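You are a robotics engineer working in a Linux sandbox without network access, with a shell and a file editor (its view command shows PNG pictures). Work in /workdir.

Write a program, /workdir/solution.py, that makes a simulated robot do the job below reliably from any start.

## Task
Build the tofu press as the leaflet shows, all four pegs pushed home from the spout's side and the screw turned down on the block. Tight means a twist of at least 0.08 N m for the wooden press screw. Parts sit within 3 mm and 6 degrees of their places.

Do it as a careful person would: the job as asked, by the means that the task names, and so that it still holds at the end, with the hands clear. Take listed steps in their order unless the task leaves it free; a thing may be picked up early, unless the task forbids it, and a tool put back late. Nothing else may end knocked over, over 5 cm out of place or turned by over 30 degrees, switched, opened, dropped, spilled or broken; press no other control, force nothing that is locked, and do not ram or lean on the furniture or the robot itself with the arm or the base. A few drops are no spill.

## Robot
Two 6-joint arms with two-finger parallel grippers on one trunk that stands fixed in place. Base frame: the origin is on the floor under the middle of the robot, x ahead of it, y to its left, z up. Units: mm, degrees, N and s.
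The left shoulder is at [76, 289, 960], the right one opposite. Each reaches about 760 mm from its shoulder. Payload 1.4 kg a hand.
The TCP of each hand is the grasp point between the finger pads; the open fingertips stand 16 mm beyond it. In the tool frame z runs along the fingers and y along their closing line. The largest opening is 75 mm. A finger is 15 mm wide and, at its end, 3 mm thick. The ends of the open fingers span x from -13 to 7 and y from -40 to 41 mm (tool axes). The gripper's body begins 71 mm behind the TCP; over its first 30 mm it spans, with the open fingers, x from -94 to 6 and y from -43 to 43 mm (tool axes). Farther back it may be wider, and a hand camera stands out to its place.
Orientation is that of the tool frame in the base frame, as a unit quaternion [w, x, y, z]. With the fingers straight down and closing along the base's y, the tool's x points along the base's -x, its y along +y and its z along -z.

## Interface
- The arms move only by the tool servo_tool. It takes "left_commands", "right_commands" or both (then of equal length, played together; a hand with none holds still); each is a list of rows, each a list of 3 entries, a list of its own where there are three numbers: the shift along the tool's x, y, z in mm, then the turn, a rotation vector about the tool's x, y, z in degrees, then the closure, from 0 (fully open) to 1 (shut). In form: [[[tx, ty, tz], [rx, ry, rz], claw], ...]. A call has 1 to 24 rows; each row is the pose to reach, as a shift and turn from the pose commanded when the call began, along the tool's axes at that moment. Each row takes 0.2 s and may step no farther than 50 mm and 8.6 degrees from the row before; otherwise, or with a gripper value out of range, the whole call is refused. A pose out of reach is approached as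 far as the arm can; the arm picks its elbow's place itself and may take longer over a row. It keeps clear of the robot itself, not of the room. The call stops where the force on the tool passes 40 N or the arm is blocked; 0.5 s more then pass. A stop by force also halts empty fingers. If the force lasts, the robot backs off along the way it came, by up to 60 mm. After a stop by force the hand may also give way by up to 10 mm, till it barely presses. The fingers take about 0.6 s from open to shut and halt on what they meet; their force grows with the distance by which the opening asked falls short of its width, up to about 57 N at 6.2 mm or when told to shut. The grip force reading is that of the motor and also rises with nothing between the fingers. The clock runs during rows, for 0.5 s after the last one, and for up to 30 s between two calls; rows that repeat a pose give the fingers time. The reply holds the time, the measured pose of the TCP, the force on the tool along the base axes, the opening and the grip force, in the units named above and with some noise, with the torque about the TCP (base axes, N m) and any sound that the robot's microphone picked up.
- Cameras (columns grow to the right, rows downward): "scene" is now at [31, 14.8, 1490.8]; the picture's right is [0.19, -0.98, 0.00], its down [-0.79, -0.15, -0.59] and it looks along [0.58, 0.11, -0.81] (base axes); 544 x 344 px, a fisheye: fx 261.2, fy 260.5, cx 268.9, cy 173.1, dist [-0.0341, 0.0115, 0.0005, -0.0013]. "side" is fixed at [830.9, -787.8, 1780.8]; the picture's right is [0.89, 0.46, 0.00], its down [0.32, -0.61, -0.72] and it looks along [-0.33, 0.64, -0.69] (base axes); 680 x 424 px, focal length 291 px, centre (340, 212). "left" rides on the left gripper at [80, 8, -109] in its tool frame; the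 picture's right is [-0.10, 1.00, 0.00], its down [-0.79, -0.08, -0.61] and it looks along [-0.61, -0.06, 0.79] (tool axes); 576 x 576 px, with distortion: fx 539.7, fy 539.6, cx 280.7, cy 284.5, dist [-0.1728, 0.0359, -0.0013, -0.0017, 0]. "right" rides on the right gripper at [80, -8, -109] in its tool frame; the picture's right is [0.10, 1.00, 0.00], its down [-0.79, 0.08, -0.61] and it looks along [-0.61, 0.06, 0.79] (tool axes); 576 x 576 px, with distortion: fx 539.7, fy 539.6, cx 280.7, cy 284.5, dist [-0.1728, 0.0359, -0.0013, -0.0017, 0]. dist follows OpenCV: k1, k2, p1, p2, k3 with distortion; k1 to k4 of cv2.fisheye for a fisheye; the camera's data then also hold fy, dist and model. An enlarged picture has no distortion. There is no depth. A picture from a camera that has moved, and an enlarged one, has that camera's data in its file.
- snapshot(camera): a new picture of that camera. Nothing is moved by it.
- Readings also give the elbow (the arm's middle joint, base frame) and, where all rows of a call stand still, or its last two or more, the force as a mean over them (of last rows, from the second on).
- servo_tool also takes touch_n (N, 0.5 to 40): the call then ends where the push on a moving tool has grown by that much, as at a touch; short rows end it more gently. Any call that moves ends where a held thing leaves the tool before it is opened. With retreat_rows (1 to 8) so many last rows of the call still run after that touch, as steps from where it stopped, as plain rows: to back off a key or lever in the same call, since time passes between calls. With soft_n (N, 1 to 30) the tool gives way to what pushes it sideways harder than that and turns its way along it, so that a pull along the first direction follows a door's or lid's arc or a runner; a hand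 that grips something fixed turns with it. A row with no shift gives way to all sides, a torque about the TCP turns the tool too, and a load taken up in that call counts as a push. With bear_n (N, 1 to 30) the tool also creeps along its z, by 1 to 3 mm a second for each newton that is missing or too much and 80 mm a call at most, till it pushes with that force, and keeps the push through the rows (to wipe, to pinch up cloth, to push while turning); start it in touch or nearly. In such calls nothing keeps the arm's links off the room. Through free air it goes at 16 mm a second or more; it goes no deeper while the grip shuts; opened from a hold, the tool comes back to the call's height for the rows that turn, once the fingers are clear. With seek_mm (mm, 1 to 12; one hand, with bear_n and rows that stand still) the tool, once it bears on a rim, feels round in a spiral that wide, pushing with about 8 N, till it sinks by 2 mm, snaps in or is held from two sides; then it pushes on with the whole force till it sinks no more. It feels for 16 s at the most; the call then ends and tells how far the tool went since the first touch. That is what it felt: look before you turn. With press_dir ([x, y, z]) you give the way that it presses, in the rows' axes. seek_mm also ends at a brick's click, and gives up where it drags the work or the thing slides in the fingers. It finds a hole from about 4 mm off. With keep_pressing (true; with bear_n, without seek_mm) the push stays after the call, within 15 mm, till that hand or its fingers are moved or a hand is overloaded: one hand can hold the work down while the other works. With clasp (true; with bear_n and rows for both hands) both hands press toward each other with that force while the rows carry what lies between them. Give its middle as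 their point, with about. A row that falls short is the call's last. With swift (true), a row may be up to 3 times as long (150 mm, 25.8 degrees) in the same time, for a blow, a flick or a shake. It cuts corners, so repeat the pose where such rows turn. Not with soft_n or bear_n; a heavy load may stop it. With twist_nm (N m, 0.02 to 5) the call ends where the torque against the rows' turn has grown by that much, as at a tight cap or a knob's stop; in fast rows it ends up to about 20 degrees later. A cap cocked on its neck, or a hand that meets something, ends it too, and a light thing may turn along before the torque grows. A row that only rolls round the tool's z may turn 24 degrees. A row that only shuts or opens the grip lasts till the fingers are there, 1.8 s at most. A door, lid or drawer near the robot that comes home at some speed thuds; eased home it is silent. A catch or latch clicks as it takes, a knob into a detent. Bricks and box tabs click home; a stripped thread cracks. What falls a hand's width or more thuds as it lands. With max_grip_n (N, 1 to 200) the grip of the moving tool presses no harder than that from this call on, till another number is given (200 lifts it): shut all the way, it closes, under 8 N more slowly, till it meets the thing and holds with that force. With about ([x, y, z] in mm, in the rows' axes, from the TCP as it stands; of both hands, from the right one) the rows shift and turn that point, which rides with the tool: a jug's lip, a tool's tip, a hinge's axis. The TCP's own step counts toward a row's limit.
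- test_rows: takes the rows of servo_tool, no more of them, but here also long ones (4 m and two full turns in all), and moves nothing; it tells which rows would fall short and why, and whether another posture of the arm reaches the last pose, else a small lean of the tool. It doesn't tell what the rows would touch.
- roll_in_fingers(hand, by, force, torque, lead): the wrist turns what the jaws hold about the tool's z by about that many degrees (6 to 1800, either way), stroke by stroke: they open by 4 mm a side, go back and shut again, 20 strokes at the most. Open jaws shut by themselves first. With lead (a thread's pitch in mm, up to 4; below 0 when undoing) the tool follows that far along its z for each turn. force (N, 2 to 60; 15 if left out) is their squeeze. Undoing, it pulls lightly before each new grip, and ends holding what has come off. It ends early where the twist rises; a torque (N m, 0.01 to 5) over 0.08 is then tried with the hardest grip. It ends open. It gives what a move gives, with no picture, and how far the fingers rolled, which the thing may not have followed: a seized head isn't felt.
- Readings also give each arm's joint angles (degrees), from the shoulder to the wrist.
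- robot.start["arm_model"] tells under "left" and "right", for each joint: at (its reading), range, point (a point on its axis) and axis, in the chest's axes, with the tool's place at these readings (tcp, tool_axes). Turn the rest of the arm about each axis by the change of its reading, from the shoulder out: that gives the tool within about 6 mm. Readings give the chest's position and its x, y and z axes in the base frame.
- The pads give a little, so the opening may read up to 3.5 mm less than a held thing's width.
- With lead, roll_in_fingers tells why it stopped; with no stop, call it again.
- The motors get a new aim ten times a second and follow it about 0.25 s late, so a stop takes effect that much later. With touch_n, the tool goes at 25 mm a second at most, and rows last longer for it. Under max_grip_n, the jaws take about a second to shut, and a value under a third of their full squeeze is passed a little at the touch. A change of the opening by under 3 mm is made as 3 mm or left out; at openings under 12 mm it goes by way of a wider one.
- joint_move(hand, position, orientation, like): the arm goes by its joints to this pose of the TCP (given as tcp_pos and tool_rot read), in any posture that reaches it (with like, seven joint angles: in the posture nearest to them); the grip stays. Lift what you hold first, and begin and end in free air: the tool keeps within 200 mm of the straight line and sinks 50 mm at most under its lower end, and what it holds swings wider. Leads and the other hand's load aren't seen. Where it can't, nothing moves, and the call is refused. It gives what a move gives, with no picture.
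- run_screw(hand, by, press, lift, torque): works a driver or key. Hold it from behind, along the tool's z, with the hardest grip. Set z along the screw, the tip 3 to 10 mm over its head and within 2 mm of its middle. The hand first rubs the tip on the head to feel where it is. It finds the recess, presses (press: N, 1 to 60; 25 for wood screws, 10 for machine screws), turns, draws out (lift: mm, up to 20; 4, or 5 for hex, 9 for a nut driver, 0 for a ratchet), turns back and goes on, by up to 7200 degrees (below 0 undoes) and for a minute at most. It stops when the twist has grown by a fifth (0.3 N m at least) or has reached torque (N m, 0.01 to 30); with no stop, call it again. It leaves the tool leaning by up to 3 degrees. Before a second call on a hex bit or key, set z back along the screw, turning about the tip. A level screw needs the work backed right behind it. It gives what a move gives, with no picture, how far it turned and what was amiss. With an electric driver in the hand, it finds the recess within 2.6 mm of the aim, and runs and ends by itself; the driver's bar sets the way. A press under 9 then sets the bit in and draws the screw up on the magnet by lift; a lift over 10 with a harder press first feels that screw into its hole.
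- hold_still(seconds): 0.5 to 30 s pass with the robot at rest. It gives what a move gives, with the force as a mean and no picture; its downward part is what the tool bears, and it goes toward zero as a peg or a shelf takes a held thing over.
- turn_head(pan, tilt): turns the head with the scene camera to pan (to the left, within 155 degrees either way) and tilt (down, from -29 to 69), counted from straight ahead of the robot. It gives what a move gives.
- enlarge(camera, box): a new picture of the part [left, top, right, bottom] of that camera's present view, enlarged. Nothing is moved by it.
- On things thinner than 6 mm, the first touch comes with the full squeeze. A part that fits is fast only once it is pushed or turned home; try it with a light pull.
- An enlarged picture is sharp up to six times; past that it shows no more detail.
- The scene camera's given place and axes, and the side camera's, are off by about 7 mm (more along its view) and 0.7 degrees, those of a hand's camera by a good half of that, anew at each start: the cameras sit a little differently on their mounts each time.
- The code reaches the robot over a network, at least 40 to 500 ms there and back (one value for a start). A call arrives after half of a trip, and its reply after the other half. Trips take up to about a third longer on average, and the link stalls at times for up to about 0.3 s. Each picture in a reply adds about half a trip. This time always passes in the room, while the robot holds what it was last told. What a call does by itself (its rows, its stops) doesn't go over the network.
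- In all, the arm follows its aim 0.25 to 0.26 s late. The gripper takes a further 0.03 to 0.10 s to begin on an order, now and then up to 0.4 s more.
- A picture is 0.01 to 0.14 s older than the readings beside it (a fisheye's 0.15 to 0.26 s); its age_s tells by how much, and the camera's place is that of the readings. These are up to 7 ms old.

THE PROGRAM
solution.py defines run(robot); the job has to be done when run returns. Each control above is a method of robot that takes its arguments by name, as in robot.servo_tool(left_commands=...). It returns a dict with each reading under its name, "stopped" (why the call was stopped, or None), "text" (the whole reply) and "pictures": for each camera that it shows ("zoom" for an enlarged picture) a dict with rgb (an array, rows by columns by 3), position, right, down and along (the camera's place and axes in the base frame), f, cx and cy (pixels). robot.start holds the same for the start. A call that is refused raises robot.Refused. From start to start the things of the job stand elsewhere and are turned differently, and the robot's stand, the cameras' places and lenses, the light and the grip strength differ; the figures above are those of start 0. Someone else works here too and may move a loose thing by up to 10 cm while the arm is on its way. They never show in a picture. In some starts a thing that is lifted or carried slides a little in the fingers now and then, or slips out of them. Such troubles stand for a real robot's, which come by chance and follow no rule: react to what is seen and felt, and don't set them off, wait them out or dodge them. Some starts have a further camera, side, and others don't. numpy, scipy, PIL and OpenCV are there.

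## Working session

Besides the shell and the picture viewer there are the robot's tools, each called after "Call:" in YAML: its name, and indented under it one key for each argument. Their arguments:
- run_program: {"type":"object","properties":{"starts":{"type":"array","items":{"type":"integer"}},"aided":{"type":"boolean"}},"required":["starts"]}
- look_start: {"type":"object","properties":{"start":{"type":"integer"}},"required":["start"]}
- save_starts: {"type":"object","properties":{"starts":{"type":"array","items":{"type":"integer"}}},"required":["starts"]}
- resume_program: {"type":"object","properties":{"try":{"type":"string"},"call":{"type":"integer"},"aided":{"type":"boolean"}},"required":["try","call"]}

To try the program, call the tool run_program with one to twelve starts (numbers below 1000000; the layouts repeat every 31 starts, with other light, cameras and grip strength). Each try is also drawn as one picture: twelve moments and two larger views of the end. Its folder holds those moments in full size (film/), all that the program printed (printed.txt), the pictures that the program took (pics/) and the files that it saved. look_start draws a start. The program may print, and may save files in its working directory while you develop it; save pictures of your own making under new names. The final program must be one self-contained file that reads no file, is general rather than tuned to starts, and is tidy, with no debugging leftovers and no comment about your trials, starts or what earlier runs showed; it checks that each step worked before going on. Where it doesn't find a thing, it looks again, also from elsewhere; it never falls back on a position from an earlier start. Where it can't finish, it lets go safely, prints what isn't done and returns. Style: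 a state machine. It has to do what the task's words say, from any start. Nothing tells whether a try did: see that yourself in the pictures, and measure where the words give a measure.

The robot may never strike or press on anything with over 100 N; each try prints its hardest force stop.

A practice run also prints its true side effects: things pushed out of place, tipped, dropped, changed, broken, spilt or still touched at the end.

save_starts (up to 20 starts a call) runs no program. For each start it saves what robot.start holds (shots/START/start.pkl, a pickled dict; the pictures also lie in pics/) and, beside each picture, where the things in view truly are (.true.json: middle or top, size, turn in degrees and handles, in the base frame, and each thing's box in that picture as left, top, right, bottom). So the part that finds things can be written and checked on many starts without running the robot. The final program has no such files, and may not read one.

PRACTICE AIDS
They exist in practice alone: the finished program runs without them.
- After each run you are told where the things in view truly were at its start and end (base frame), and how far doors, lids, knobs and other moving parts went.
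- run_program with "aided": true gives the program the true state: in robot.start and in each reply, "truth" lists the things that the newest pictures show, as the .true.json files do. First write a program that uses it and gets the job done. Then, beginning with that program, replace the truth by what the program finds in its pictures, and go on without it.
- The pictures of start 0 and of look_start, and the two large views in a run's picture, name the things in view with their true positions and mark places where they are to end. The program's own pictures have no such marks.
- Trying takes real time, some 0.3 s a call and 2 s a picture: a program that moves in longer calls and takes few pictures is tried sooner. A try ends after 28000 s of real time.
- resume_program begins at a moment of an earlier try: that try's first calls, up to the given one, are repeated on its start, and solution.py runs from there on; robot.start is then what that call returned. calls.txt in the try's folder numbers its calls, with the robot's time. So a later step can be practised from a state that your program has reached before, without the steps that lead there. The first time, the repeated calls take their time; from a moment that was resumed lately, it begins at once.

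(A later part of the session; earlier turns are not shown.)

```bash
cd /workdir; cat src/30_belief.py src/40_arm.py
```

```text
# ---------------------------------------------------------------- what is known, and how well

class Node:
    """A frame with six uncertain numbers: a shift (mm) and a turn (degrees) in its parent's axes."""

    def __init__(self, belief, name, pose, parent=None, shape=None):
        self.belief, self.name, self.pose, self.parent, self.shape = belief, name, pose, parent, shape
        self.slot = belief.add(self)

    def world(self):
        return self.pose if self.parent is None else self.parent.world() @ self.pose

    def chain(self):
        return [self] + ([] if self.parent is None else self.parent.chain())

    def twist(self, origin):
        """Motion about an origin (mm, radians, world axes) for each of the node's six numbers."""
        axes = EYE if self.parent is None else self.parent.world()[:3, :3]
        spin = np.radians(1) * axes
        return np.block([[axes, skew(self.world()[:3, 3] - origin) @ spin], [0 * EYE, spin]])

    def nudge(self, step):
        self.pose = shifted(turned(self.pose, step[3:]), step[:3])

    @property
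    def state(self):
        return self.pose

    @state.setter
    def state(self, pose):
        self.pose = pose

    def fade(self, share, doubt):
        """Forget part of what is known of a frame that strays about its parent by this much."""
        cov = self.belief.cov
        self.pose = between(np.eye(4), self.pose, share)
        cov[self.slot] *= share
        cov[:, self.slot] *= share
        self.loosen(np.sqrt(1 - share ** 2) * doubt)

    def put(self, pose, doubt, parent=None, pivot=None):
        """Start anew from a world pose, with these standard deviations."""
        self.parent = parent
        self.pose = pose if parent is None else inverse(parent.world()) @ pose
        self.belief.cov[self.slot], self.belief.cov[:, self.slot] = 0, 0
        self.loosen(doubt, pivot)

    def loosen(self, doubt, pivot=None):
        """Add doubt, as six numbers or as columns of them; turns are about the frame's origin or a point of its parent."""
        modes = np.diag(np.array(doubt, float)) if np.ndim(doubt) == 1 else doubt
        if pivot is not None:
            modes[:3, 3:] = np.radians(skew(pivot - self.pose[:3, 3])) @ modes[3:, 3:]
        self.belief.cov[np.ix_(self.slot, self.slot)] += modes @ modes.T


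class Fixture(Node):
    """A body whose pose on its parent is not in doubt."""

    def __init__(self, shape, parent, pose=np.eye(4)):
        self.shape, self.parent, self.pose = shape, parent, pose

    def chain(self):
        return self.parent.chain()


class Belief:
    """One Kalman filter over the poses of the arms, the cameras and the parts."""

    def __init__(self):
        self.nodes, self.cov = [], np.zeros((0, 0))

    def add(self, node):
        self.nodes.append(node)
        self.cov = np.pad(self.cov, (0, 6))
        slot = np.arange(len(self.cov) - 6, len(self.cov))
        self.cov[slot, slot] = 1e-6
        return slot

    def save(self):
        return [node.state for node in self.nodes], self.cov.copy()

    def restore(self, saved):
        for node, state in zip(self.nodes, saved[0]):
            node.state = state
        self.cov = saved[1].copy()

    def nudge(self, step):
        for node in self.nodes:
            if step[node.slot].any():
                node.nudge(step[node.slot])

    def relative(self, node, other, origin):
        """How a node moves against another, about an origin, for each number of the state."""
        rows = np.zeros((6, len(self.cov)))
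        for sign, end in ((1, node), (-1, other)):
            for link in ([] if end is None else end.chain()):
                rows[:, link.slot] += sign * link.twist(origin)
        return rows

    def doubt(self, node, other, point):
        """Standard deviations (mm along the world's axes) of a point of one node against another."""
        rows = self.relative(node, other, point)[:3]
        return np.sqrt(np.diag(rows @ self.cov @ rows.T))

    def gain(self, information):
        """Covariance after measurements with this information matrix."""
        cov = np.linalg.solve(np.eye(len(self.cov)) + self.cov @ information, self.cov)
        return (cov + cov.T) / 2


# ---------------------------------------------------------------- pictures

def camera_pose(data):
    axes = np.c_[data["right"], data["down"], data["along"]]
    return frame(data["position"], Rotation.from_matrix(axes).as_matrix())


def sample(image, x, y):
    shape = x.shape
    x, y = (a.astype(np.float32).reshape(shape[0], -1) for a in (x, y))
    values = cv2.remap(image, x, y, cv2.INTER_LINEAR, borderMode=cv2.BORDER_REPLICATE)
    return values.reshape(shape + image.shape[2:])


class Picture:
    """An undistorted picture, with maps of its wooden colour and of its edges."""
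    COARSE = 3

    def __init__(self, data, eye):
        self.eye, self.f, self.centre = eye, data["f"], vec(data["cx"], data["cy"]) - 0.5
        self.rgb = cv2.GaussianBlur(data["rgb"].astype(np.float32), (0, 0), 0.8)
        self.size = vec(*self.rgb.shape[1::-1])
        red, green, blue = cv2.split(cv2.GaussianBlur(self.rgb, (0, 0), 1.0))
        self.warmth = (red - 0.5 * green - 0.5 * blue) / (red + green + blue + 20)
        self.wood = np.clip((self.warmth - 0.015) / 0.04, 0, 1)
        self.noise = float(np.median(np.linalg.norm(self.rgb[2::6, ::6] - self.rgb[:-2:6, ::6], axis=2)))
        self.maps = None

    def project(self, points):
        eye = self.eye.world()
        local = (points - eye[:3, 3]) @ eye[:3, :3]
        depth = np.maximum(local[..., 2:], 1.0)
        return self.centre + self.f * local[..., :2] / depth, depth[..., 0]

    def holds(self, pixels, margin=4):
        return ((pixels > margin) & (pixels < self.size - 1 - margin)).all(-1)

    def oriented(self):
        """Shrunk maps: edge strength for eight directions, then the wooden colour."""
        if self.maps is None:
            scale = 1 / self.COARSE
            small = cv2.resize(self.rgb, None, fx=scale, fy=scale, interpolation=cv2.INTER_AREA)
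            gx, gy = cv2.Sobel(small, -1, 1, 0, scale=0.25), cv2.Sobel(small, -1, 0, 1, scale=0.25)
            xx, xy, yy = (gx * gx).sum(2), (gx * gy).sum(2), (gy * gy).sum(2)
            norm = xx + yy + (0.16 * small.mean(2)) ** 2 + (2 * self.noise) ** 2 + 4
            maps = []
            for angle in np.arange(8) * np.pi / 4:
                aligned = np.maximum(np.float32(np.cos(angle)) * (xx - yy) + np.float32(2 * np.sin(angle)) * xy, 0)
                strength = (aligned / norm) ** 2
                maps.append(cv2.GaussianBlur(strength, (0, 0), 0.7) - 0.7 * cv2.blur(strength, (11, 11)))
            maps.append(cv2.resize(self.wood, small.shape[1::-1], interpolation=cv2.INTER_AREA))
            self.maps = np.array(maps, np.float32)
        return self.maps

    def edges_near(self, marks, reach):
        """Offsets along each mark's normal at which the picture has edges, and how likely each is the mark's."""
        steps = np.arange(-reach - 2, reach + 3.0)
        x, y = (marks.pixel[:, k, None] + marks.normal[:, k, None] * steps for k in (0, 1))
        dx, dy = -2 * marks.normal[:, 1:], 2 * marks.normal[:, :1]
        profile = (sample(self.rgb, x, y) + sample(self.rgb, x + dx, y + dy) + sample(self.rgb, x - dx, y - dy)) / 3
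        rise = profile[:, 2:] - profile[:, :-2]
        slope = np.sqrt(np.einsum("ijk,ijk->ij", rise, rise))
        before, here, after = slope[:, :-2], slope[:, 1:-1], slope[:, 2:]
        peak = (here > before) & (here >= after)
        offsets = steps[2:-2] + 0.5 * (before - after) / np.minimum(before - 2 * here + after, -1e-3) * peak
        weight = peak * here ** 2 / (here ** 2 + (0.06 * profile[:, 2:-2, 1]) ** 2 + (1.8 * self.noise) ** 2 + 1)
        wood = sample(self.wood, x, y)
        match = np.where(marks.wooden[:, None], wood, 1 - wood)
        light = profile.sum(2)
        darker = np.clip((0.8 * light[:, 4:] - light[:, :-4]) / (0.2 * light[:, 4:] + 1), 0, 1)
        weight *= 0.1 + 0.9 * np.where(marks.dark[:, None], darker, match[:, :-4])
        weight *= np.where(marks.outline[:, None], 1, 0.1 + 0.9 * match[:, 4:])
        hue = profile / (light[..., None] + 20)
        inner, outer = (hue[:, np.clip(np.arange(2, len(steps) - 2) + k, 0, len(steps) - 1)] for k in (-4, 4))
        weight *= np.where(marks.glossy[:, None], np.clip(np.abs(inner - outer).sum(2) / 0.09, 0.4, 1), 1)
        weight *= self.holds(np.stack([x[:, 2:-2], y[:, 2:-2]], -1), 2)
        best = np.argsort(-weight, axis=1)[:, :4]
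        return np.take_along_axis(offsets, best, 1), np.take_along_axis(weight, best, 1)


class Marks:
    """Points on the model's edges that a picture should show."""
    SPACING = 7.0

    def __init__(self, picture, bodies, covers, margin=4):
        self.picture, self.bodies = picture, bodies
        self.origin = picture.eye.world()[:3, 3]
        poses = {body: body.world() for body in [*bodies, *covers]}
        poses = {body: T for body, T in poses.items() if self._in_view(carry(T, body.shape.corners), margin)}
        blocks = [np.zeros((0, 12))]
        for index, body in enumerate(bodies):
            if body in poses:
                blocks.append(self._of_body(index, body, poses[body], margin))
        rows = np.vstack(blocks)
        lifted = rows[:, 0:3] + 0.25 * rows[:, 6:9]
        for body, T in poses.items():
            back = inverse(T)
            hidden = body.shape.hides(carry(back, self.origin), carry(back, lifted))
            if body.shape.tint == "finger" and body in bodies:
                hidden &= rows[:, 11] != bodies.index(body)
            rows, lifted = rows[~hidden], lifted[~hidden]
        self.point, self.outline, self.wooden = rows[:, 0:3], rows[:, 9] > 0, rows[:, 10] > 0
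        self.owner = rows[:, 11].astype(int)
        tints = np.array([body.shape.tint for body in bodies])[self.owner]
        self.dark, self.glossy = tints == "finger", (tints == "red") & self.outline
        self.pixel, self.depth = picture.project(self.point)
        along = unit(picture.project(self.point + 0.1 * rows[:, 3:6])[0] - self.pixel)
        self.normal = np.c_[-along[:, 1], along[:, 0]]
        outward = picture.project(self.point + 0.1 * rows[:, 6:9])[0] - self.pixel
        self.normal *= np.where((outward * self.normal).sum(1) < 0, -1, 1)[:, None]

    def _in_view(self, corners, margin):
        pixels, depth = self.picture.project(corners)
        return depth.max() > 20 and (pixels.max(0) > margin).all() and (pixels.min(0) < self.picture.size - margin).all()

    def _of_body(self, index, body, T, margin):
        rows = body.shape.outline(carry(inverse(T), self.origin))
        points, tangents = carry(T, rows[:, 0:3]), rows[:, 3:6] @ T[:3, :3].T
        pixels, depth = self.picture.project(points)
        pitch = np.linalg.norm(self.picture.project(points + Shape.STEP * tangents)[0] - pixels, axis=1)
        stride = np.maximum(np.round(self.SPACING / np.maximum(pitch, 0.1)), 1)
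        keep = (rows[:, 13] % stride == stride // 2) & (depth > 30) & self.picture.holds(pixels, margin)
        outward = (rows[:, 6:9] + rows[:, 9:12]) @ T[:3, :3].T
        wooden = body.shape.tint not in ("green", "finger")
        return np.c_[points, tangents, outward, rows[:, 12], np.tile([wooden, index], (len(rows), 1))][keep]

    def response(self, belief, direction, chosen=slice(None)):
        """Pixels that each mark moves along a direction for each number of the state."""
        picture, point, owner = self.picture, self.point[chosen], self.owner[chosen]
        slant = (direction * (self.pixel[chosen] - picture.centre)).sum(1) / picture.f
        gradient = np.c_[direction, -slant] @ picture.eye.world()[:3, :3].T * (picture.f / self.depth[chosen, None])
        local = np.c_[gradient, np.cross(point - self.origin, gradient)]
        rows = np.zeros((len(point), len(belief.cov)))
        for index in np.unique(owner):
            own = owner == index
            rows[own] = local[own] @ belief.relative(self.bodies[index], picture.eye, self.origin)
        return rows


class Fit:
    """Fits the belief to the edges in one picture."""
    PIXEL = 2.5

    def __init__(self, belief, picture, bodies, covers=()):
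        self.belief, self.picture, self.bodies, self.covers = belief, picture, list(bodies), covers
        self.moved = np.zeros(len(belief.cov))
        self.after = belief.cov
        self.score, self.count, self.spread = {}, {}, 0.0

    def _solve(self, rows, weight, residual):
        """The further step of the state that weighs these residuals against what was known before."""
        used = np.flatnonzero(np.abs(rows).sum(0) > 1e-9)
        rows, cov = rows[:, used], self.belief.cov
        information = rows.T @ (rows * weight[:, None])
        mixing = np.linalg.inv(np.eye(len(used)) + information @ cov[np.ix_(used, used)])
        spread = cov[:, used] @ mixing
        self.after = cov - spread @ information @ cov[used]
        return spread @ (rows.T @ (weight * residual) + information @ self.moved[used]) - self.moved

    def _apply(self, step):
        self.belief.nudge(step)
        self.moved += step

    def jump(self, rng):
        """Start from a random state that the belief allows."""
        values, axes = np.linalg.eigh(self.belief.cov)
        self._apply(axes @ (np.sqrt(np.maximum(values, 0)) * rng.normal(size=len(values))))

    def search(self, group, least=5.0):
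        """Slide and roll a group's marks over the picture, as far as they are in doubt, to where they fit best."""
        marks = Marks(self.picture, self.bodies, self.covers, margin=-10)
        chosen = np.flatnonzero(np.isin(marks.owner, [self.bodies.index(body) for body in group]))
        if len(chosen) < 12:
            return
        chosen = chosen[::len(chosen) // 260 + 1]
        pixel, normal = marks.pixel[chosen], marks.normal[chosen]
        arm = pixel - pixel.mean(0)
        radius = np.sqrt((arm ** 2).sum(1).mean())
        swirl = np.c_[-arm[:, 1], arm[:, 0]] / radius
        across, down = (marks.response(self.belief, np.tile(e, (len(chosen), 1)), chosen) for e in np.eye(2))
        modes = np.array([across.mean(0), down.mean(0), (swirl[:, 0] @ across + swirl[:, 1] @ down) / len(chosen)])
        cov = modes @ self.after @ modes.T + np.diag([least ** 2, least ** 2, 1.0])
        self.spread = max(self.spread, np.sqrt(cov.diagonal().max()))
        cell, maps = self.picture.COARSE, self.picture.oriented()
        span = np.minimum(np.ceil(2.8 * np.sqrt(np.diag(cov)[:2]) / cell), 40).astype(int)
        pad = span.max() + 30
        maps = np.pad(maps, ((0, 0), (pad, pad), (pad, pad)))
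        maps[8, :pad], maps[8, -pad:], maps[8, :, :pad], maps[8, :, -pad:] = 0.6, 0.6, 0.6, 0.6
        windows = np.lib.stride_tricks.sliding_window_view(maps, (2 * span[1] + 1, 2 * span[0] + 1), (1, 2))
        shifts = np.stack(np.meshgrid(*[np.arange(-s, s + 1.0) * cell for s in span]), -1)
        layer = np.round(np.arctan2(normal[:, 1], normal[:, 0]) * 8 / np.pi).astype(int) % 8
< truncated lines 304-335 >
... * narrow)) ** 2)
                total = share.sum(1)
                residual = (share * offsets).sum(1) / (total + 1e-9)
                step = self._solve(rows, total / (total + 0.15) / self.PIXEL ** 2, residual)
            self._apply(step)
        near = (likely * np.exp(-0.5 * ((offsets - (rows @ step)[:, None]) / 1.3) ** 2)).max(1)
        for index, body in enumerate(self.bodies):
            self.count[body] = int((marks.owner == index).sum())
            self.score[body] = float(near[marks.owner == index].mean()) if self.count[body] else 0.0

    def total(self):
        count = sum(self.count.values())
        return sum(self.score[body] * self.count[body] for body in self.count) / max(count, 1)

    def scores(self):
        """The score of each body of which enough is in view."""
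        return {body: self.score[body] for body in self.count if self.count[body] >= 10}

    def merit(self, singles):
        """The total, in which some bodies count as much as all the others."""
        scores = [score for body, score in self.scores().items() if body in singles]
        return (self.total() + min(scores + [self.total()])) / 2

    def keep(self):
        self.belief.cov = (self.after + self.after.T) / 2


# ---------------------------------------------------------------- the arms

def about(axis, degrees):
    """Rotation matrices about one of the axes, for any array of angles."""
    angle = np.radians(degrees)
    R = np.zeros(np.shape(angle) + (3, 3))
    a, b = (axis + 1) % 3, (axis + 2) % 3
    R[..., axis, axis] = 1
    R[..., a, a] = R[..., b, b] = np.cos(angle)
    R[..., b, a], R[..., a, b] = np.sin(angle), -np.sin(angle)
    return R


def frames(p, R):
    T = np.zeros(np.broadcast_shapes(np.shape(p)[:-1], np.shape(R)[:-2]) + (4, 4))
    T[..., :3, :3], T[..., :3, 3], T[..., 3, 3] = R, p, 1
    return T


class Linkage:
    """Kinematics of one arm, from its first joint; all methods but the Jacobian take arrays of postures or poses."""
    LIMITS = np.array([[-148, 173], [-88, 118], [13.76, 175], [-88, 88], [2, 178], [-118, 118]])
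    LINKS, SHOULDER, KINK, TCP = vec(264, 252.24, 74), 20.0, 13.76, vec(44, 0, 166.3)

    def __init__(self, side):
        self.side = side

    def points(self, q):
        """Shoulder, elbow, and both wrist joints."""
        slopes = np.radians(np.cumsum(q[..., 1:4], -1) - vec(0, self.KINK, 0))
        out, up = (np.cumsum(np.insert(self.LINKS * f(slopes), 0, 0, -1), -1) for f in (np.sin, np.cos))
        out, bearing = out + self.SHOULDER, np.radians(self.side * q[..., :1])
        return np.stack([out * np.cos(bearing), out * np.sin(bearing), up], -1)

    def forward(self, q):
        R = (about(2, self.side * q[..., 0]) @ about(1, q[..., 1:4].sum(-1))
             @ about(0, self.side * (q[..., 4] - 90)) @ about(2, self.side * q[..., 5]))
        return frames(self.points(q)[..., 3, :] + R @ self.TCP, R)

    def solve(self, T):
        """Joint angles for tool poses, and the room (degrees, or mm of reach) that they leave."""
        wrist = T[..., :3, 3] - T[..., :3, :3] @ self.TCP
        bearing = np.degrees(np.arctan2(wrist[..., 1], wrist[..., 0]))
        R = about(2, -bearing) @ T[..., :3, :3]
        roll = -np.degrees(np.arcsin(np.clip(R[..., 1, 2], -1, 1)))
        pitch = (np.degrees(np.arctan2(R[..., 0, 2], R[..., 2, 2])) + 30) % 360 - 30
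        R = about(0, -roll) @ about(1, -pitch) @ R
        spin = np.degrees(np.arctan2(R[..., 1, 0], R[..., 0, 0]))
        upper, fore, last = self.LINKS
        out = np.hypot(wrist[..., 0], wrist[..., 1]) - self.SHOULDER - last * np.sin(np.radians(pitch))
        up = wrist[..., 2] - last * np.cos(np.radians(pitch))
        span = np.hypot(out, up)
        bend = np.arccos(np.clip((span ** 2 - upper ** 2 - fore ** 2) / (2 * upper * fore), -1, 1))
        lift = np.degrees(np.arctan2(out, up) - np.arctan2(fore * np.sin(bend), upper + fore * np.cos(bend)))
        elbow = np.degrees(bend) + self.KINK
        q = np.stack([self.side * bearing, lift, elbow, pitch - lift - elbow, 90 + self.side * roll, self.side * spin], -1)
        return q, np.minimum(upper + fore - span, self.room(q) + 99 * (span > upper + fore))

    def room(self, q):
        return np.minimum(q - self.LIMITS[:, 0], self.LIMITS[:, 1] - q).min(-1)

    def jacobian(self, q, origin):
        """Motion (mm, radians) about an origin for a degree of each joint."""
        plane = about(2, self.side * q[0])
        roll = plane @ about(1, q[1:4].sum())[:, 0]
        axes = np.radians([self.side * EZ, plane[:, 1], plane[:, 1], plane[:, 1], self.side * roll,
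                           self.side * self.forward(q)[:3, 2]])
        pivots = np.vstack([0 * EZ, self.points(q)[[0, 1, 2, 3, 3]]])
        return np.vstack([np.cross(axes, origin - pivots).T, axes.T])


class Joints(Node):
    """The tool's frame on an arm; its six uncertain numbers are what the joints' readings are off by."""

    def __init__(self, belief, linkage, stand):
        super().__init__(belief, "joints", np.eye(4), stand)
        self.linkage, self.q, self.offset = linkage, np.zeros(6), np.zeros(6)

    def twist(self, origin):
        stand = self.parent.world()
        return np.kron(np.eye(2), stand[:3, :3]) @ self.linkage.jacobian(self.q + self.offset, carry(inverse(stand), origin))

    def nudge(self, step):
        self.state = self.offset + step

    @property
    def state(self):
        return self.offset

    @state.setter
    def state(self, offset):
        self.offset, self.pose = offset, self.linkage.forward(self.q + offset)


class Trouble(Exception):
    """Something did not go as planned; the state machine takes stock and goes on from there."""


class Arm:
    """An arm with its hand and camera. Poses are true ones; postures are in terms of the readings."""
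    FRICTION = vec(0.38, 0.75, 0.55, 0.38, 0.4, 0.36)
    STIFFNESS = vec(1.4, 1.4, 1.4, 0.175, 0.175, 0.175)
    OFFSETS = vec(0.15, 0.7, 0.35, 2.5, 1.4, 2.5)
    WOBBLE, PLAY = vec(0.7, 0.4, 0.6, 0.08, 0.08, 0.08), 0.11
    OPEN, TRUNK = 75.0, vec(155, 420, 930)
    BULK = np.array([(85, 0, -115, 35), (-90, 0, -85, 20), (-44, 0, -166, 40)] + [(x, s * 55, -70, 15) for x in (-90, 0) for s in BOTH])

    def __init__(self, world, name, side):
        start, belief = world.robot.start, world.belief
        self.world, self.name, self.side = world, name, side
        self.linkage, self.root = Linkage(side), vec(*start["chest position"]) + vec(60, -300 * side, 0)
        self.stand = Node(belief, "stand", frame(self.root, turn((0, -0.6, 0))))
        self.joints = Joints(belief, self.linkage, self.stand)
        self.hand = Node(belief, name, np.eye(4), self.joints)
        self.mount = inverse(self._tool(start)) @ camera_pose(start["pictures"][name])
        self.eye = Node(belief, name, self.mount.copy(), self.hand)
        self.fingers = [Fixture(shape, self.hand) for shape in FINGERS]
        self.limbs = [Fixture(LIMB, self.stand) for _ in range(2)]
        self.covers = self.fingers + [Fixture(PALM, self.hand), Fixture(CUFF, self.hand)] + self.limbs
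        self.stand.loosen([9, 4, 3, 0.35, 0.4, 0.45])
        self.joints.loosen(self.OFFSETS)
        self.hand.loosen(self.WOBBLE)
        self.eye.loosen([4, 2.5, 4.5, 0.3, 0.3, 0.3])
        self.bias, self.friction = np.zeros(6), self.FRICTION.copy()
        self.claw, self.held, self.load, self.span = 0.0, None, 0.0, 0.0
        self.read(start)
        self.aim = self.q
        self.parking = self.linkage.solve(frame(vec(170, -230 * side, 50), np.diag([-1.0, 1, -1])))[0]

    def _tool(self, reply):
        w, x, y, z = reply[self.name + "_tool_rot"]
        return frame(reply[self.name + "_tcp_pos"], Rotation.from_quat([x, y, z, w]).as_matrix())

    @property
    def q(self):
        return self.joints.q

    @property
    def pose(self):
        return self.hand.world()

    @property
    def parked(self):
        return np.abs(self.q - self.parking).max() < 8

    def read(self, reply):
        self.width = reply[self.name + "_gripper_width"]
        for finger, side in zip(self.fingers, BOTH):
            finger.pose = frame((0, side * self.width / 2, 0))
        self.note(self._tool(reply))

    def note(self, tool):
        """Take in a reading of the tool's pose; a move lets the hand stray anew, mostly by the first joint's play."""
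        q = self.linkage.solve(shifted(tool, -self.root))[0]
        step, self.joints.q = np.abs(q - self.q), q
        self.joints.nudge(0)
        T = self.joints.pose
        swing = np.append(np.radians(np.cross(EZ, T[:3, 3])) @ T[:3, :3], T[2, :3])
        self.hand.fade(np.exp(-0.5 * min(step.max(), 1) - step.max() / 8), np.c_[np.diag(self.WOBBLE), self.PLAY * swing])
        self.joints.loosen(0.015 * np.sqrt(step))
        points = self.linkage.points(self.q)
        for limb, a, b in zip(self.limbs, points, points[1:]):
            along = unit(b - a)
            across = unit(np.cross(EZ, points[2]))
            limb.pose = frame(a, np.c_[np.cross(across, along), across, along])

    def solve(self, T):
        """Postures for true tool poses, and the room that they leave."""
        q, room = self.linkage.solve(inverse(self.stand.pose) @ T @ inverse(self.hand.pose))
        q = q - self.joints.offset
        return q, np.minimum(np.minimum(room, self.linkage.room(q)), self.off_trunk(q))

    def off_trunk(self, q):
        """How far the hand and its camera keep from the robot's trunk."""
        T = self.linkage.forward(q)
        centres = self.BULK[:, :3] @ np.swapaxes(T[..., :3, :3], -1, -2) + T[..., None, :3, 3] + self.root
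        excess = np.maximum(np.abs(centres) - self.TRUNK, 0)
        return (np.linalg.norm(excess, axis=-1) - self.BULK[:, 3]).min(-1)

    def forward(self, q):
        return self.stand.pose @ self.linkage.forward(q + self.joints.offset) @ self.hand.pose

    def give(self, q, force, point):
        """By how much the soft joints yield when a point of the tool exerts a force."""
        rows = self.linkage.jacobian(q, carry(self.linkage.forward(q), point))[:3]
        return np.degrees(force @ rows) / 1000 / self.STIFFNESS

    def spaced(self, start, path, shift, rot):
        """The path with points put in, so that no step is longer than this."""
        out = []
        for q in path:
            poses = self.linkage.forward(np.linspace(start, q, 9))
            moved = np.linalg.norm(np.diff(poses[:, :3, 3], axis=0), axis=1).max()
            spun = np.linalg.norm(turn_of(poses[1:, :3, :3] @ poses[:-1, :3, :3].transpose(0, 2, 1)), axis=1).max()
            count = int(max(8 * moved / shift, 8 * spun / rot, np.abs(q - start).max() / (1.5 * rot)) + 1)
            out += list(np.linspace(start, q, count + 1)[1:])
            start = q
        return out

    def send(self, aims, **options):
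        """Play joint aims, with the claw as it is set."""
        aims = self.spaced(self.aim, aims, 46, 8)
        while aims:
            chunk, aims = aims[:24], aims[24:]
            poses = inverse(self.linkage.forward(self.aim)) @ self.linkage.forward(np.array(chunk))
            rows = [[T[:3, 3].tolist(), turn_of(T).tolist(), self.claw] for T in poses]
            reply = self.world.servo(**{self.name + "_commands": rows}, **options)
            if reply["stopped"] or "out of reach" in reply["text"]:
                self.anchor(reply)
                raise Trouble(f"the {self.name} arm was stopped: {reply['stopped'] or 'out of reach'}")
            self.aim = chunk[-1]

    def anchor(self, reply):
        """After a move that was cut short, aim at where the arm is, so that the aim is known again."""
        self.aim = self.q
        self.read(self.world.robot.joint_move(hand=self.name, position=list(reply[self.name + "_tcp_pos"]),
                                              orientation=list(reply[self.name + "_tool_rot"]),
                                              like=list(reply[self.name + "_joint angles"])))

    def follow(self, path, push=None, free=True, **options):
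        """Run through postures, aiming ahead by the joints' friction and by what bears the load.

        A push is a force and the point of the tool that is to exert it; it builds up over the first rows.
        After a move through free air, what the joints missed by is learnt.
        """
        if not len(path):
            return
        aims, way, last = [], np.zeros(6), self.q
        for k, q in enumerate(path):
            moving = np.abs(q - last) > 0.04
            way, last = np.where(moving, np.sign(q - last), way), np.where(moving, q, last)
            aim = q + self.bias
            if self.held:
                aim = aim + self.give(q, self.load * EZ, carry(self.held.pose, self.held.kind.centre))
            lead = self.friction * way
            if push:
                extra = self.give(q, *push) * min((k + 1) / 2, 1)
                aim, lead = aim + extra, np.where(np.abs(extra) > 0.5, self.friction * np.sign(extra), lead)
            aims.append(aim + lead)
        aims.append(aims[-1] if push else aim)
        self.send(np.clip(aims, self.linkage.LIMITS[:, 0] + vec(1, 1, 5, 1, 1, 1), self.linkage.LIMITS[:, 1] - 1), **options)
        if free:
            missed = np.clip(path[-1] - self.q, -0.8, 0.8)
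            self.bias = np.clip(self.bias + 0.35 * missed, -2.5, 2.5)
            self.friction = np.clip(self.friction + 0.08 * missed * way, 0.6 * self.FRICTION, 1.5 * self.FRICTION)

    def glide(self, poses, pace=8.0, **how):
        """Move the tool along straight lines through poses, by about so many mm a row."""
        stations, last = [], self.pose
        for T in poses:
            shift, rot = gap(last, T)
            count = int(max(length(shift), 1.5 * length(rot)) / pace + 1)
            stations += [between(last, T, (k + 1) / count) for k in range(count)]
            last = T
        path, room = self.solve(np.array(stations))
        if how.get("free", True) and room[len(room) // 2:].min() < -3:
            raise Trouble(f"the {self.name} arm does not reach")
        self.follow(path, **how)

    def settle(self, T, within, tries=4, points=None):
        """Correct until the tool, or some points that ride with it, are this near to a pose."""
        points = vec(0, 0, 10)[None] if points is None else points
        for k in range(tries + 1):
            if (np.abs(carry(T, points) - carry(self.pose, points)) < within).all():
                return True
            if k < tries:
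                self.glide([T], 4)
        return False

    def jaws(self, opening, force=200):
        """Set the fingers' opening; at zero they shut on what is between them."""
        self.claw = float(np.clip(1 - opening / self.OPEN, 0, 1))
        self.send([self.aim], max_grip_n=force)

    def ease(self):
        """Stop pushing: aim at where the arm is."""
        self.send([self.q + self.bias] * 2)
```

```bash
cd /workdir; sed -n 295,340p src/30_belief.py; cat src/50_survey.py
```

```text
        self.spread = max(self.spread, np.sqrt(cov.diagonal().max()))
        cell, maps = self.picture.COARSE, self.picture.oriented()
        span = np.minimum(np.ceil(2.8 * np.sqrt(np.diag(cov)[:2]) / cell), 40).astype(int)
        pad = span.max() + 30
        maps = np.pad(maps, ((0, 0), (pad, pad), (pad, pad)))
        maps[8, :pad], maps[8, -pad:], maps[8, :, :pad], maps[8, :, -pad:] = 0.6, 0.6, 0.6, 0.6
        windows = np.lib.stride_tricks.sliding_window_view(maps, (2 * span[1] + 1, 2 * span[0] + 1), (1, 2))
        shifts = np.stack(np.meshgrid(*[np.arange(-s, s + 1.0) * cell for s in span]), -1)
        layer = np.round(np.arctan2(normal[:, 1], normal[:, 0]) * 8 / np.pi).astype(int) % 8
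        sign = np.where(marks.wooden[chosen], 1, -1).astype(np.float32)
        turns = min(int(2.5 * np.sqrt(cov[2, 2]) / 4), 7)
        best = (-np.inf, None)
        for roll in np.arange(-turns, turns + 1) * 4.0:
            spot = pixel + roll * swirl
            on, inside = ((np.round((p + 0.5) / cell - 0.5).astype(int) + pad - span) for p in (spot, spot - 4 * normal))
            score = windows[layer, on[:, 1], on[:, 0]].mean(0)
            score += 0.3 * np.tensordot(sign, windows[8, inside[:, 1], inside[:, 0]], 1) / len(sign)
            offset = np.dstack([shifts, np.full(score.shape, roll)])
            score -= 0.006 * np.einsum("ijk,kl,ijl->ij", offset, np.linalg.inv(cov), offset)
            if score.max() > best[0]:
                best = (score.max(), offset.reshape(-1, 3)[score.argmax()])
        self._hold(modes, best[1])

    def _hold(self, modes, offset):
        cov = self.after
        gain = cov @ modes.T @ np.linalg.inv(modes @ cov @ modes.T + np.diag([1.0, 1.0, 4.0]))
        self._apply(gain @ offset)
        self.after = cov - gain @ modes @ cov

    def refine(self, widths):
        """Pull the marks onto the edges near them, with ever narrower windows (pixels)."""
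        for width in widths:
            marks = Marks(self.picture, self.bodies, self.covers)
            if len(marks.point) < 6:
                self.after, self.score, self.count = self.belief.cov, {}, {}
                return
            offsets, likely = self.picture.edges_near(marks, int(2.5 * width + 1))
            rows = marks.response(self.belief, marks.normal)
            step = np.zeros(len(self.moved))
            for narrow in (1.0, 0.8, 0.65):
                share = likely * np.exp(-0.5 * ((offsets - (rows @ step)[:, None]) / (width * narrow)) ** 2)
                total = share.sum(1)
                residual = (share * offsets).sum(1) / (total + 1e-9)
                step = self._solve(rows, total / (total + 0.15) / self.PIXEL ** 2, residual)
            self._apply(step)
        near = (likely * np.exp(-0.5 * ((offsets - (rows @ step)[:, None]) / 1.3) ** 2)).max(1)


# ---------------------------------------------------------------- finding things on the table

class Survey:
    """The head's pictures, joined into a plan view of the table, in which parts are searched by colour and outline."""
    NEAR, FAR, HALF = 170, 790, 760
    HUES = {"pale": (53, 90), "honey": (52, 68), "brown": (30, 51), "red": (2, 32)}

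    def __init__(self, world, tiles):
        self.world = world
        at, down = np.array(tiles[0]["position"], float), np.c_[-EY, -EX, -EZ]
        f = at[2] - world.table.pose[2, 3]
        view = dict(f=f, cx=self.HALF - at[1], cy=self.FAR - at[0])
        size = (2 * self.HALF, self.FAR - self.NEAR)
        total, weights = 0, 0
        for tile in tiles:
            warp = self._lens(view) @ down.T @ camera_pose(tile)[:3, :3] @ np.linalg.inv(self._lens(tile))
            rows, columns = (np.minimum(np.arange(n), np.arange(n)[::-1]) / n for n in tile["rgb"].shape[:2])
            weight = (np.minimum.outer(rows, columns) * tile["f"] / 500).astype(np.float32) ** 4
            weight = cv2.warpPerspective(weight, warp, size)[..., None]
            total, weights = total + weight * cv2.warpPerspective(tile["rgb"], warp, size), weights + weight
        eye = world.plan_eye
        eye.pose = inverse(camera_pose(tiles[0])) @ frame(at, down)
        self.picture = Picture(dict(view, rgb=total / (weights + 1e-12)), eye)
        self._colours()

    @staticmethod
    def _lens(data):
        return np.array([[data["f"], 0, data["cx"] - 0.5], [0, data["f"], data["cy"] - 0.5], [0, 0, 1]])

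    def _colours(self):
        """Maps of how well each spot has each of the kit's tints, judged against the bare table."""
        small = cv2.resize(self.picture.rgb, None, fx=1 / 3, fy=1 / 3, interpolation=cv2.INTER_AREA) + 4
        hue = np.log(small[..., :2] / small[..., 1:])
        middle = (slice(40, -50), slice(60, -60))
        grey = (np.abs(hue[middle]).max(2) < 0.15) & (small[middle][..., 1] > np.median(small[middle][..., 1]))
        hue -= np.median(hue[middle][grey], 0)
        light = small[..., 1] / np.median(small[middle][grey][:, 1])
        bare = (np.linalg.norm(hue, axis=2) < 0.045) & (light > 0.6) & (light < 1.15)
        _, labels, stats, _ = cv2.connectedComponentsWithStats(cv2.erode(np.uint8(bare), np.ones((3, 3))))
        patches = np.isin(labels, 1 + np.flatnonzero(stats[1:, 4] > 0.15 * stats[1:, 4].max()))
        self.top = cv2.fillConvexPoly(np.zeros(bare.shape, np.uint8), cv2.convexHull(cv2.findNonZero(np.uint8(patches))), 1)
        angle, strength = np.degrees(np.arctan2(hue[..., 1], hue[..., 0])), np.linalg.norm(hue, axis=2)
        wood = np.clip((strength - 0.1) / 0.08, 0, 1) * (0.35 + 0.65 * self.top)
        self.tints = {name: wood * np.clip(1 + np.minimum(angle - lo, hi - angle) / 5, 0, 1)
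                      for name, (lo, hi) in self.HUES.items()}
        self.tints["red"] = np.maximum(self.tints["red"], (light < 0.4) * (angle < 45) * (hue[..., 0] > 0.08) * self.top)
        self.tints["green"] = np.clip((hue[..., 1] - hue[..., 0] - 0.04) / 0.05, 0, 1) * (hue[..., 0] < 0.02)

    def ground(self, cells, height=0.0):
        """Points at a height over the table that cells (column, row) of the shrunk maps show."""
        picture, eye = self.picture, self.picture.eye.world()
        rays = np.c_[(3 * cells + 1 - picture.centre) / picture.f, np.ones(len(cells))] @ eye[:3, :3].T
        return eye[:3, 3] + rays * (self.world.table.pose[2, 3] + height - eye[2, 3]) / rays[:, 2:]

    def front(self):
        """Slope and offset of the table's front edge, as x against y."""
        columns = np.flatnonzero(self.top.any(0))
        columns = columns[len(columns) // 4:-len(columns) // 4]
        edge = self.ground(np.c_[columns, len(self.top) - self.top[::-1, columns].argmax(0)])
        return np.polyfit(edge[:, 1], edge[:, 0], 1)

    def outline(self):
        """The corners of the table's top, as far as it is in view."""
        return self.ground(cv2.convexHull(cv2.findNonZero(self.top))[:, 0])[:, :2].astype(np.float32)

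    def _area(self, body):
        mask = np.zeros(self.top.shape, np.uint8)
        for lo, hi in body.shape.hull:
            corners = carry(body.world(), np.array(list(itertools.product(*zip(lo - 1.5, hi + 1.5)))))
            cells = np.round((self.picture.project(corners)[0] - 1) / 3).astype(np.int32)
            cv2.fillConvexPoly(mask, cv2.convexHull(cells), 1)
        return mask

    def _unexplained(self, part):
        """The map of a part's tint, faded where known things account for it."""
        tint = self.tints[part.shape.tint]
        for body in self.world.known() + [self.world.leaflet]:
            if body.shape.tint != "green" and part not in body.chain():
                tint = tint * (1 - self._area(body) * {"paper": 1, "honey": 0.8}.get(body.shape.tint, 0.6))
        return tint.astype(np.float32)

    def _spots(self, part, tint):
        """Where a part's middle may be: on a grid, near its tint and over the table."""
        _, width, size = np.sort(part.shape.hi - part.shape.lo) / 3
        near, around = (cv2.blur(tint * self.top, (int(span),) * 2) for span in (min(width, 60), size))
        cells = np.argwhere((near > 0.22) & (around * size > 0.2 * width))[:, ::-1]
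        cells = cells[(cells % (1 if width < 10 else 2) == 0).all(1)]
        return cells[cells[:, 0] > self.top.shape[1] / 2] if part.name == "right tray" else (
            cells[cells[:, 0] < self.top.shape[1] / 2] if part.name == "left tray" else cells)

    def _matches(self, part, tint, R, spots):
        """How well the part, resting in this attitude, fits the picture at each of some spots near each other."""
        T = part.kind.resting(R, spots.mean(0))
        rows = part.shape.outline(carry(inverse(T), self.picture.eye.world()[:3, 3]))
        rows = rows[::len(rows) // 150 + 1]
        outward = rows[:, 6:9] + rows[:, 9:12]
        seen = ~part.shape.hides(carry(inverse(T), self.picture.eye.world()[:3, 3]), rows[:, :3] + 0.25 * outward)
        rows, outward = rows[seen], outward[seen]
        pixel, depth = self.picture.project(carry(T, rows[:, :3]))
        along, out = (self.picture.project(carry(T, rows[:, :3] + 0.1 * v))[0] - pixel for v in (rows[:, 3:6], outward))
        normal = unit(np.c_[-along[:, 1], along[:, 0]])
        normal *= np.sign((normal * out).sum(1, keepdims=True))
        layer = np.round(np.arctan2(normal[:, 1], normal[:, 0]) * 8 / np.pi).astype(int) % 8
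        slides = self.picture.project(spots)[0] - self.picture.project(spots.mean(0))[0]
        cells = np.float32((pixel + slides[:, None] * (depth.max() / depth)[:, None] + 0.5) / 3)
        maps, score = self.picture.oriented(), 0
        for image, step, weight, plane in ((maps, 0, 1.2, layer), (tint, -1, 0.7, 0), (tint, 1.6, -0.35 * rows[:, 12], 0)):
            x, y = np.moveaxis((cells + np.float32(step * normal)).astype(np.int32), -1, 0)
            flat = (plane * tint.shape[0] + np.clip(y, 0, tint.shape[0] - 1)) * tint.shape[1] + np.clip(x, 0, tint.shape[1] - 1)
            score = score + (image.ravel()[flat] * weight).mean(1)
        return score

    def _guesses(self, part, tint, attitudes, count):
        cells, found = self._spots(part, tint), []
        patch = (cells // (70, 110)) @ (1, 100)
        for group in (cells[patch == key] for key in np.unique(patch)):
            for R in attitudes:
                spots = self.ground(group, np.ptp(part.shape.corners @ R[2]) / 2 + 5)
                spots[:, 2] = self.world.level(spots, part)
                scores = self._matches(part, tint, R, spots)
                found += [(scores[k], R, spots[k]) for k in np.argsort(-scores)[:6]]
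        found.sort(key=lambda entry: -entry[0])
        guesses = []
        for _, R, spot in found[:300]:
            T = part.kind.resting(R, spot)
            twins = T @ part.kind.turns
            if all(np.abs(carry(other, part.shape.corners) - part.shape.corners @ twins[:, :3, :3].transpose(0, 2, 1)
                          - twins[:, None, :3, 3]).max((1, 2)).min() > 14 for other in guesses) and self.world.overlap(part, T) < 5:
                guesses.append(T)
                if len(guesses) == count:
                    break
        return guesses

    def worth(self, part, others):
        """How well the picture bears out a part where it is believed to be, from 0 to 1."""
        marks = Marks(self.picture, [part], others)
        if len(marks.point) < 8:
            return 0.0
        offsets, likely = self.picture.edges_near(marks, 4)
        edges = (likely * np.exp(-0.5 * (offsets / 1.3) ** 2)).max(1)
        inside = (marks.pixel - 3 * marks.normal - 1) / 3
        tint = sample(self.tints[part.shape.tint].astype(np.float32), inside[:, :1], inside[:, 1:])[:, 0]
        return float((edges * (0.15 + 0.85 * tint)).sum() / (len(edges) + 4))

    def _settle(self, part, guess, others, rough):
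        self.world.lay(part, guess, 4, 5)
        fit = Fit(self.world.belief, self.picture, [part], others)
        if rough:
            fit.search([part], 2.0)
        fit.refine([5, 3.5] * rough + [2.2, 1.5, 1.5])
        fit.keep()

    def polish(self, tray):
        """A tray's rim has several edges side by side: try it a little to each side and keep the best fit."""
        belief, others, tried = self.world.belief, [body for body in self.world.known() if body is not tray], []
        before = belief.save()
        for x, y in itertools.product((0, -3.5, 3.5, -7, 7), repeat=2):
            self._settle(tray, shifted(tray.world(), (x, y, 0)), others, False)
            tried.append((self.worth(tray, others), belief.save()))
            belief.restore(before)
        belief.restore(max(tried, key=lambda entry: entry[0])[1])

    def _tried(self, part, attitudes, count):
        """Some likely poses, each with its worth and with how much of the part's tint it accounts for."""
        belief, others, tried = self.world.belief, self.world.known(), []
        before, tint = belief.save(), self._unexplained(part)
        for guess in self._guesses(part, tint, attitudes, count):
            self._settle(part, guess, others, True)
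            worth = self.worth(part, others) * (self.world.overlap(part, part.world()) < 4)
            tried.append((worth, (self._area(part) * tint).sum(), part.world()))
            belief.restore(before)
        return tried

    def find(self, part):
        """Look for a part, first as it usually lies and then in any attitude; if it is found, it becomes known."""
        kind = part.kind
        usual = [R for R in kind.attitudes if R[2] @ kind.attitudes[0][2] > 0.9]
        tried = self._tried(part, usual, 4)
        if max([0] + [entry[0] for entry in tried]) < 0.66 and len(usual) < len(kind.attitudes):
            tried += self._tried(part, kind.attitudes, 10)
        worth, _, pose = max(tried, key=lambda entry: entry[0] * entry[1] ** 0.4, default=(0, 0, None))
        if worth > (0.15 if part in self.world.trays else 0.36):
            self._settle(part, pose, self.world.known(), False)
            part.known = True
```

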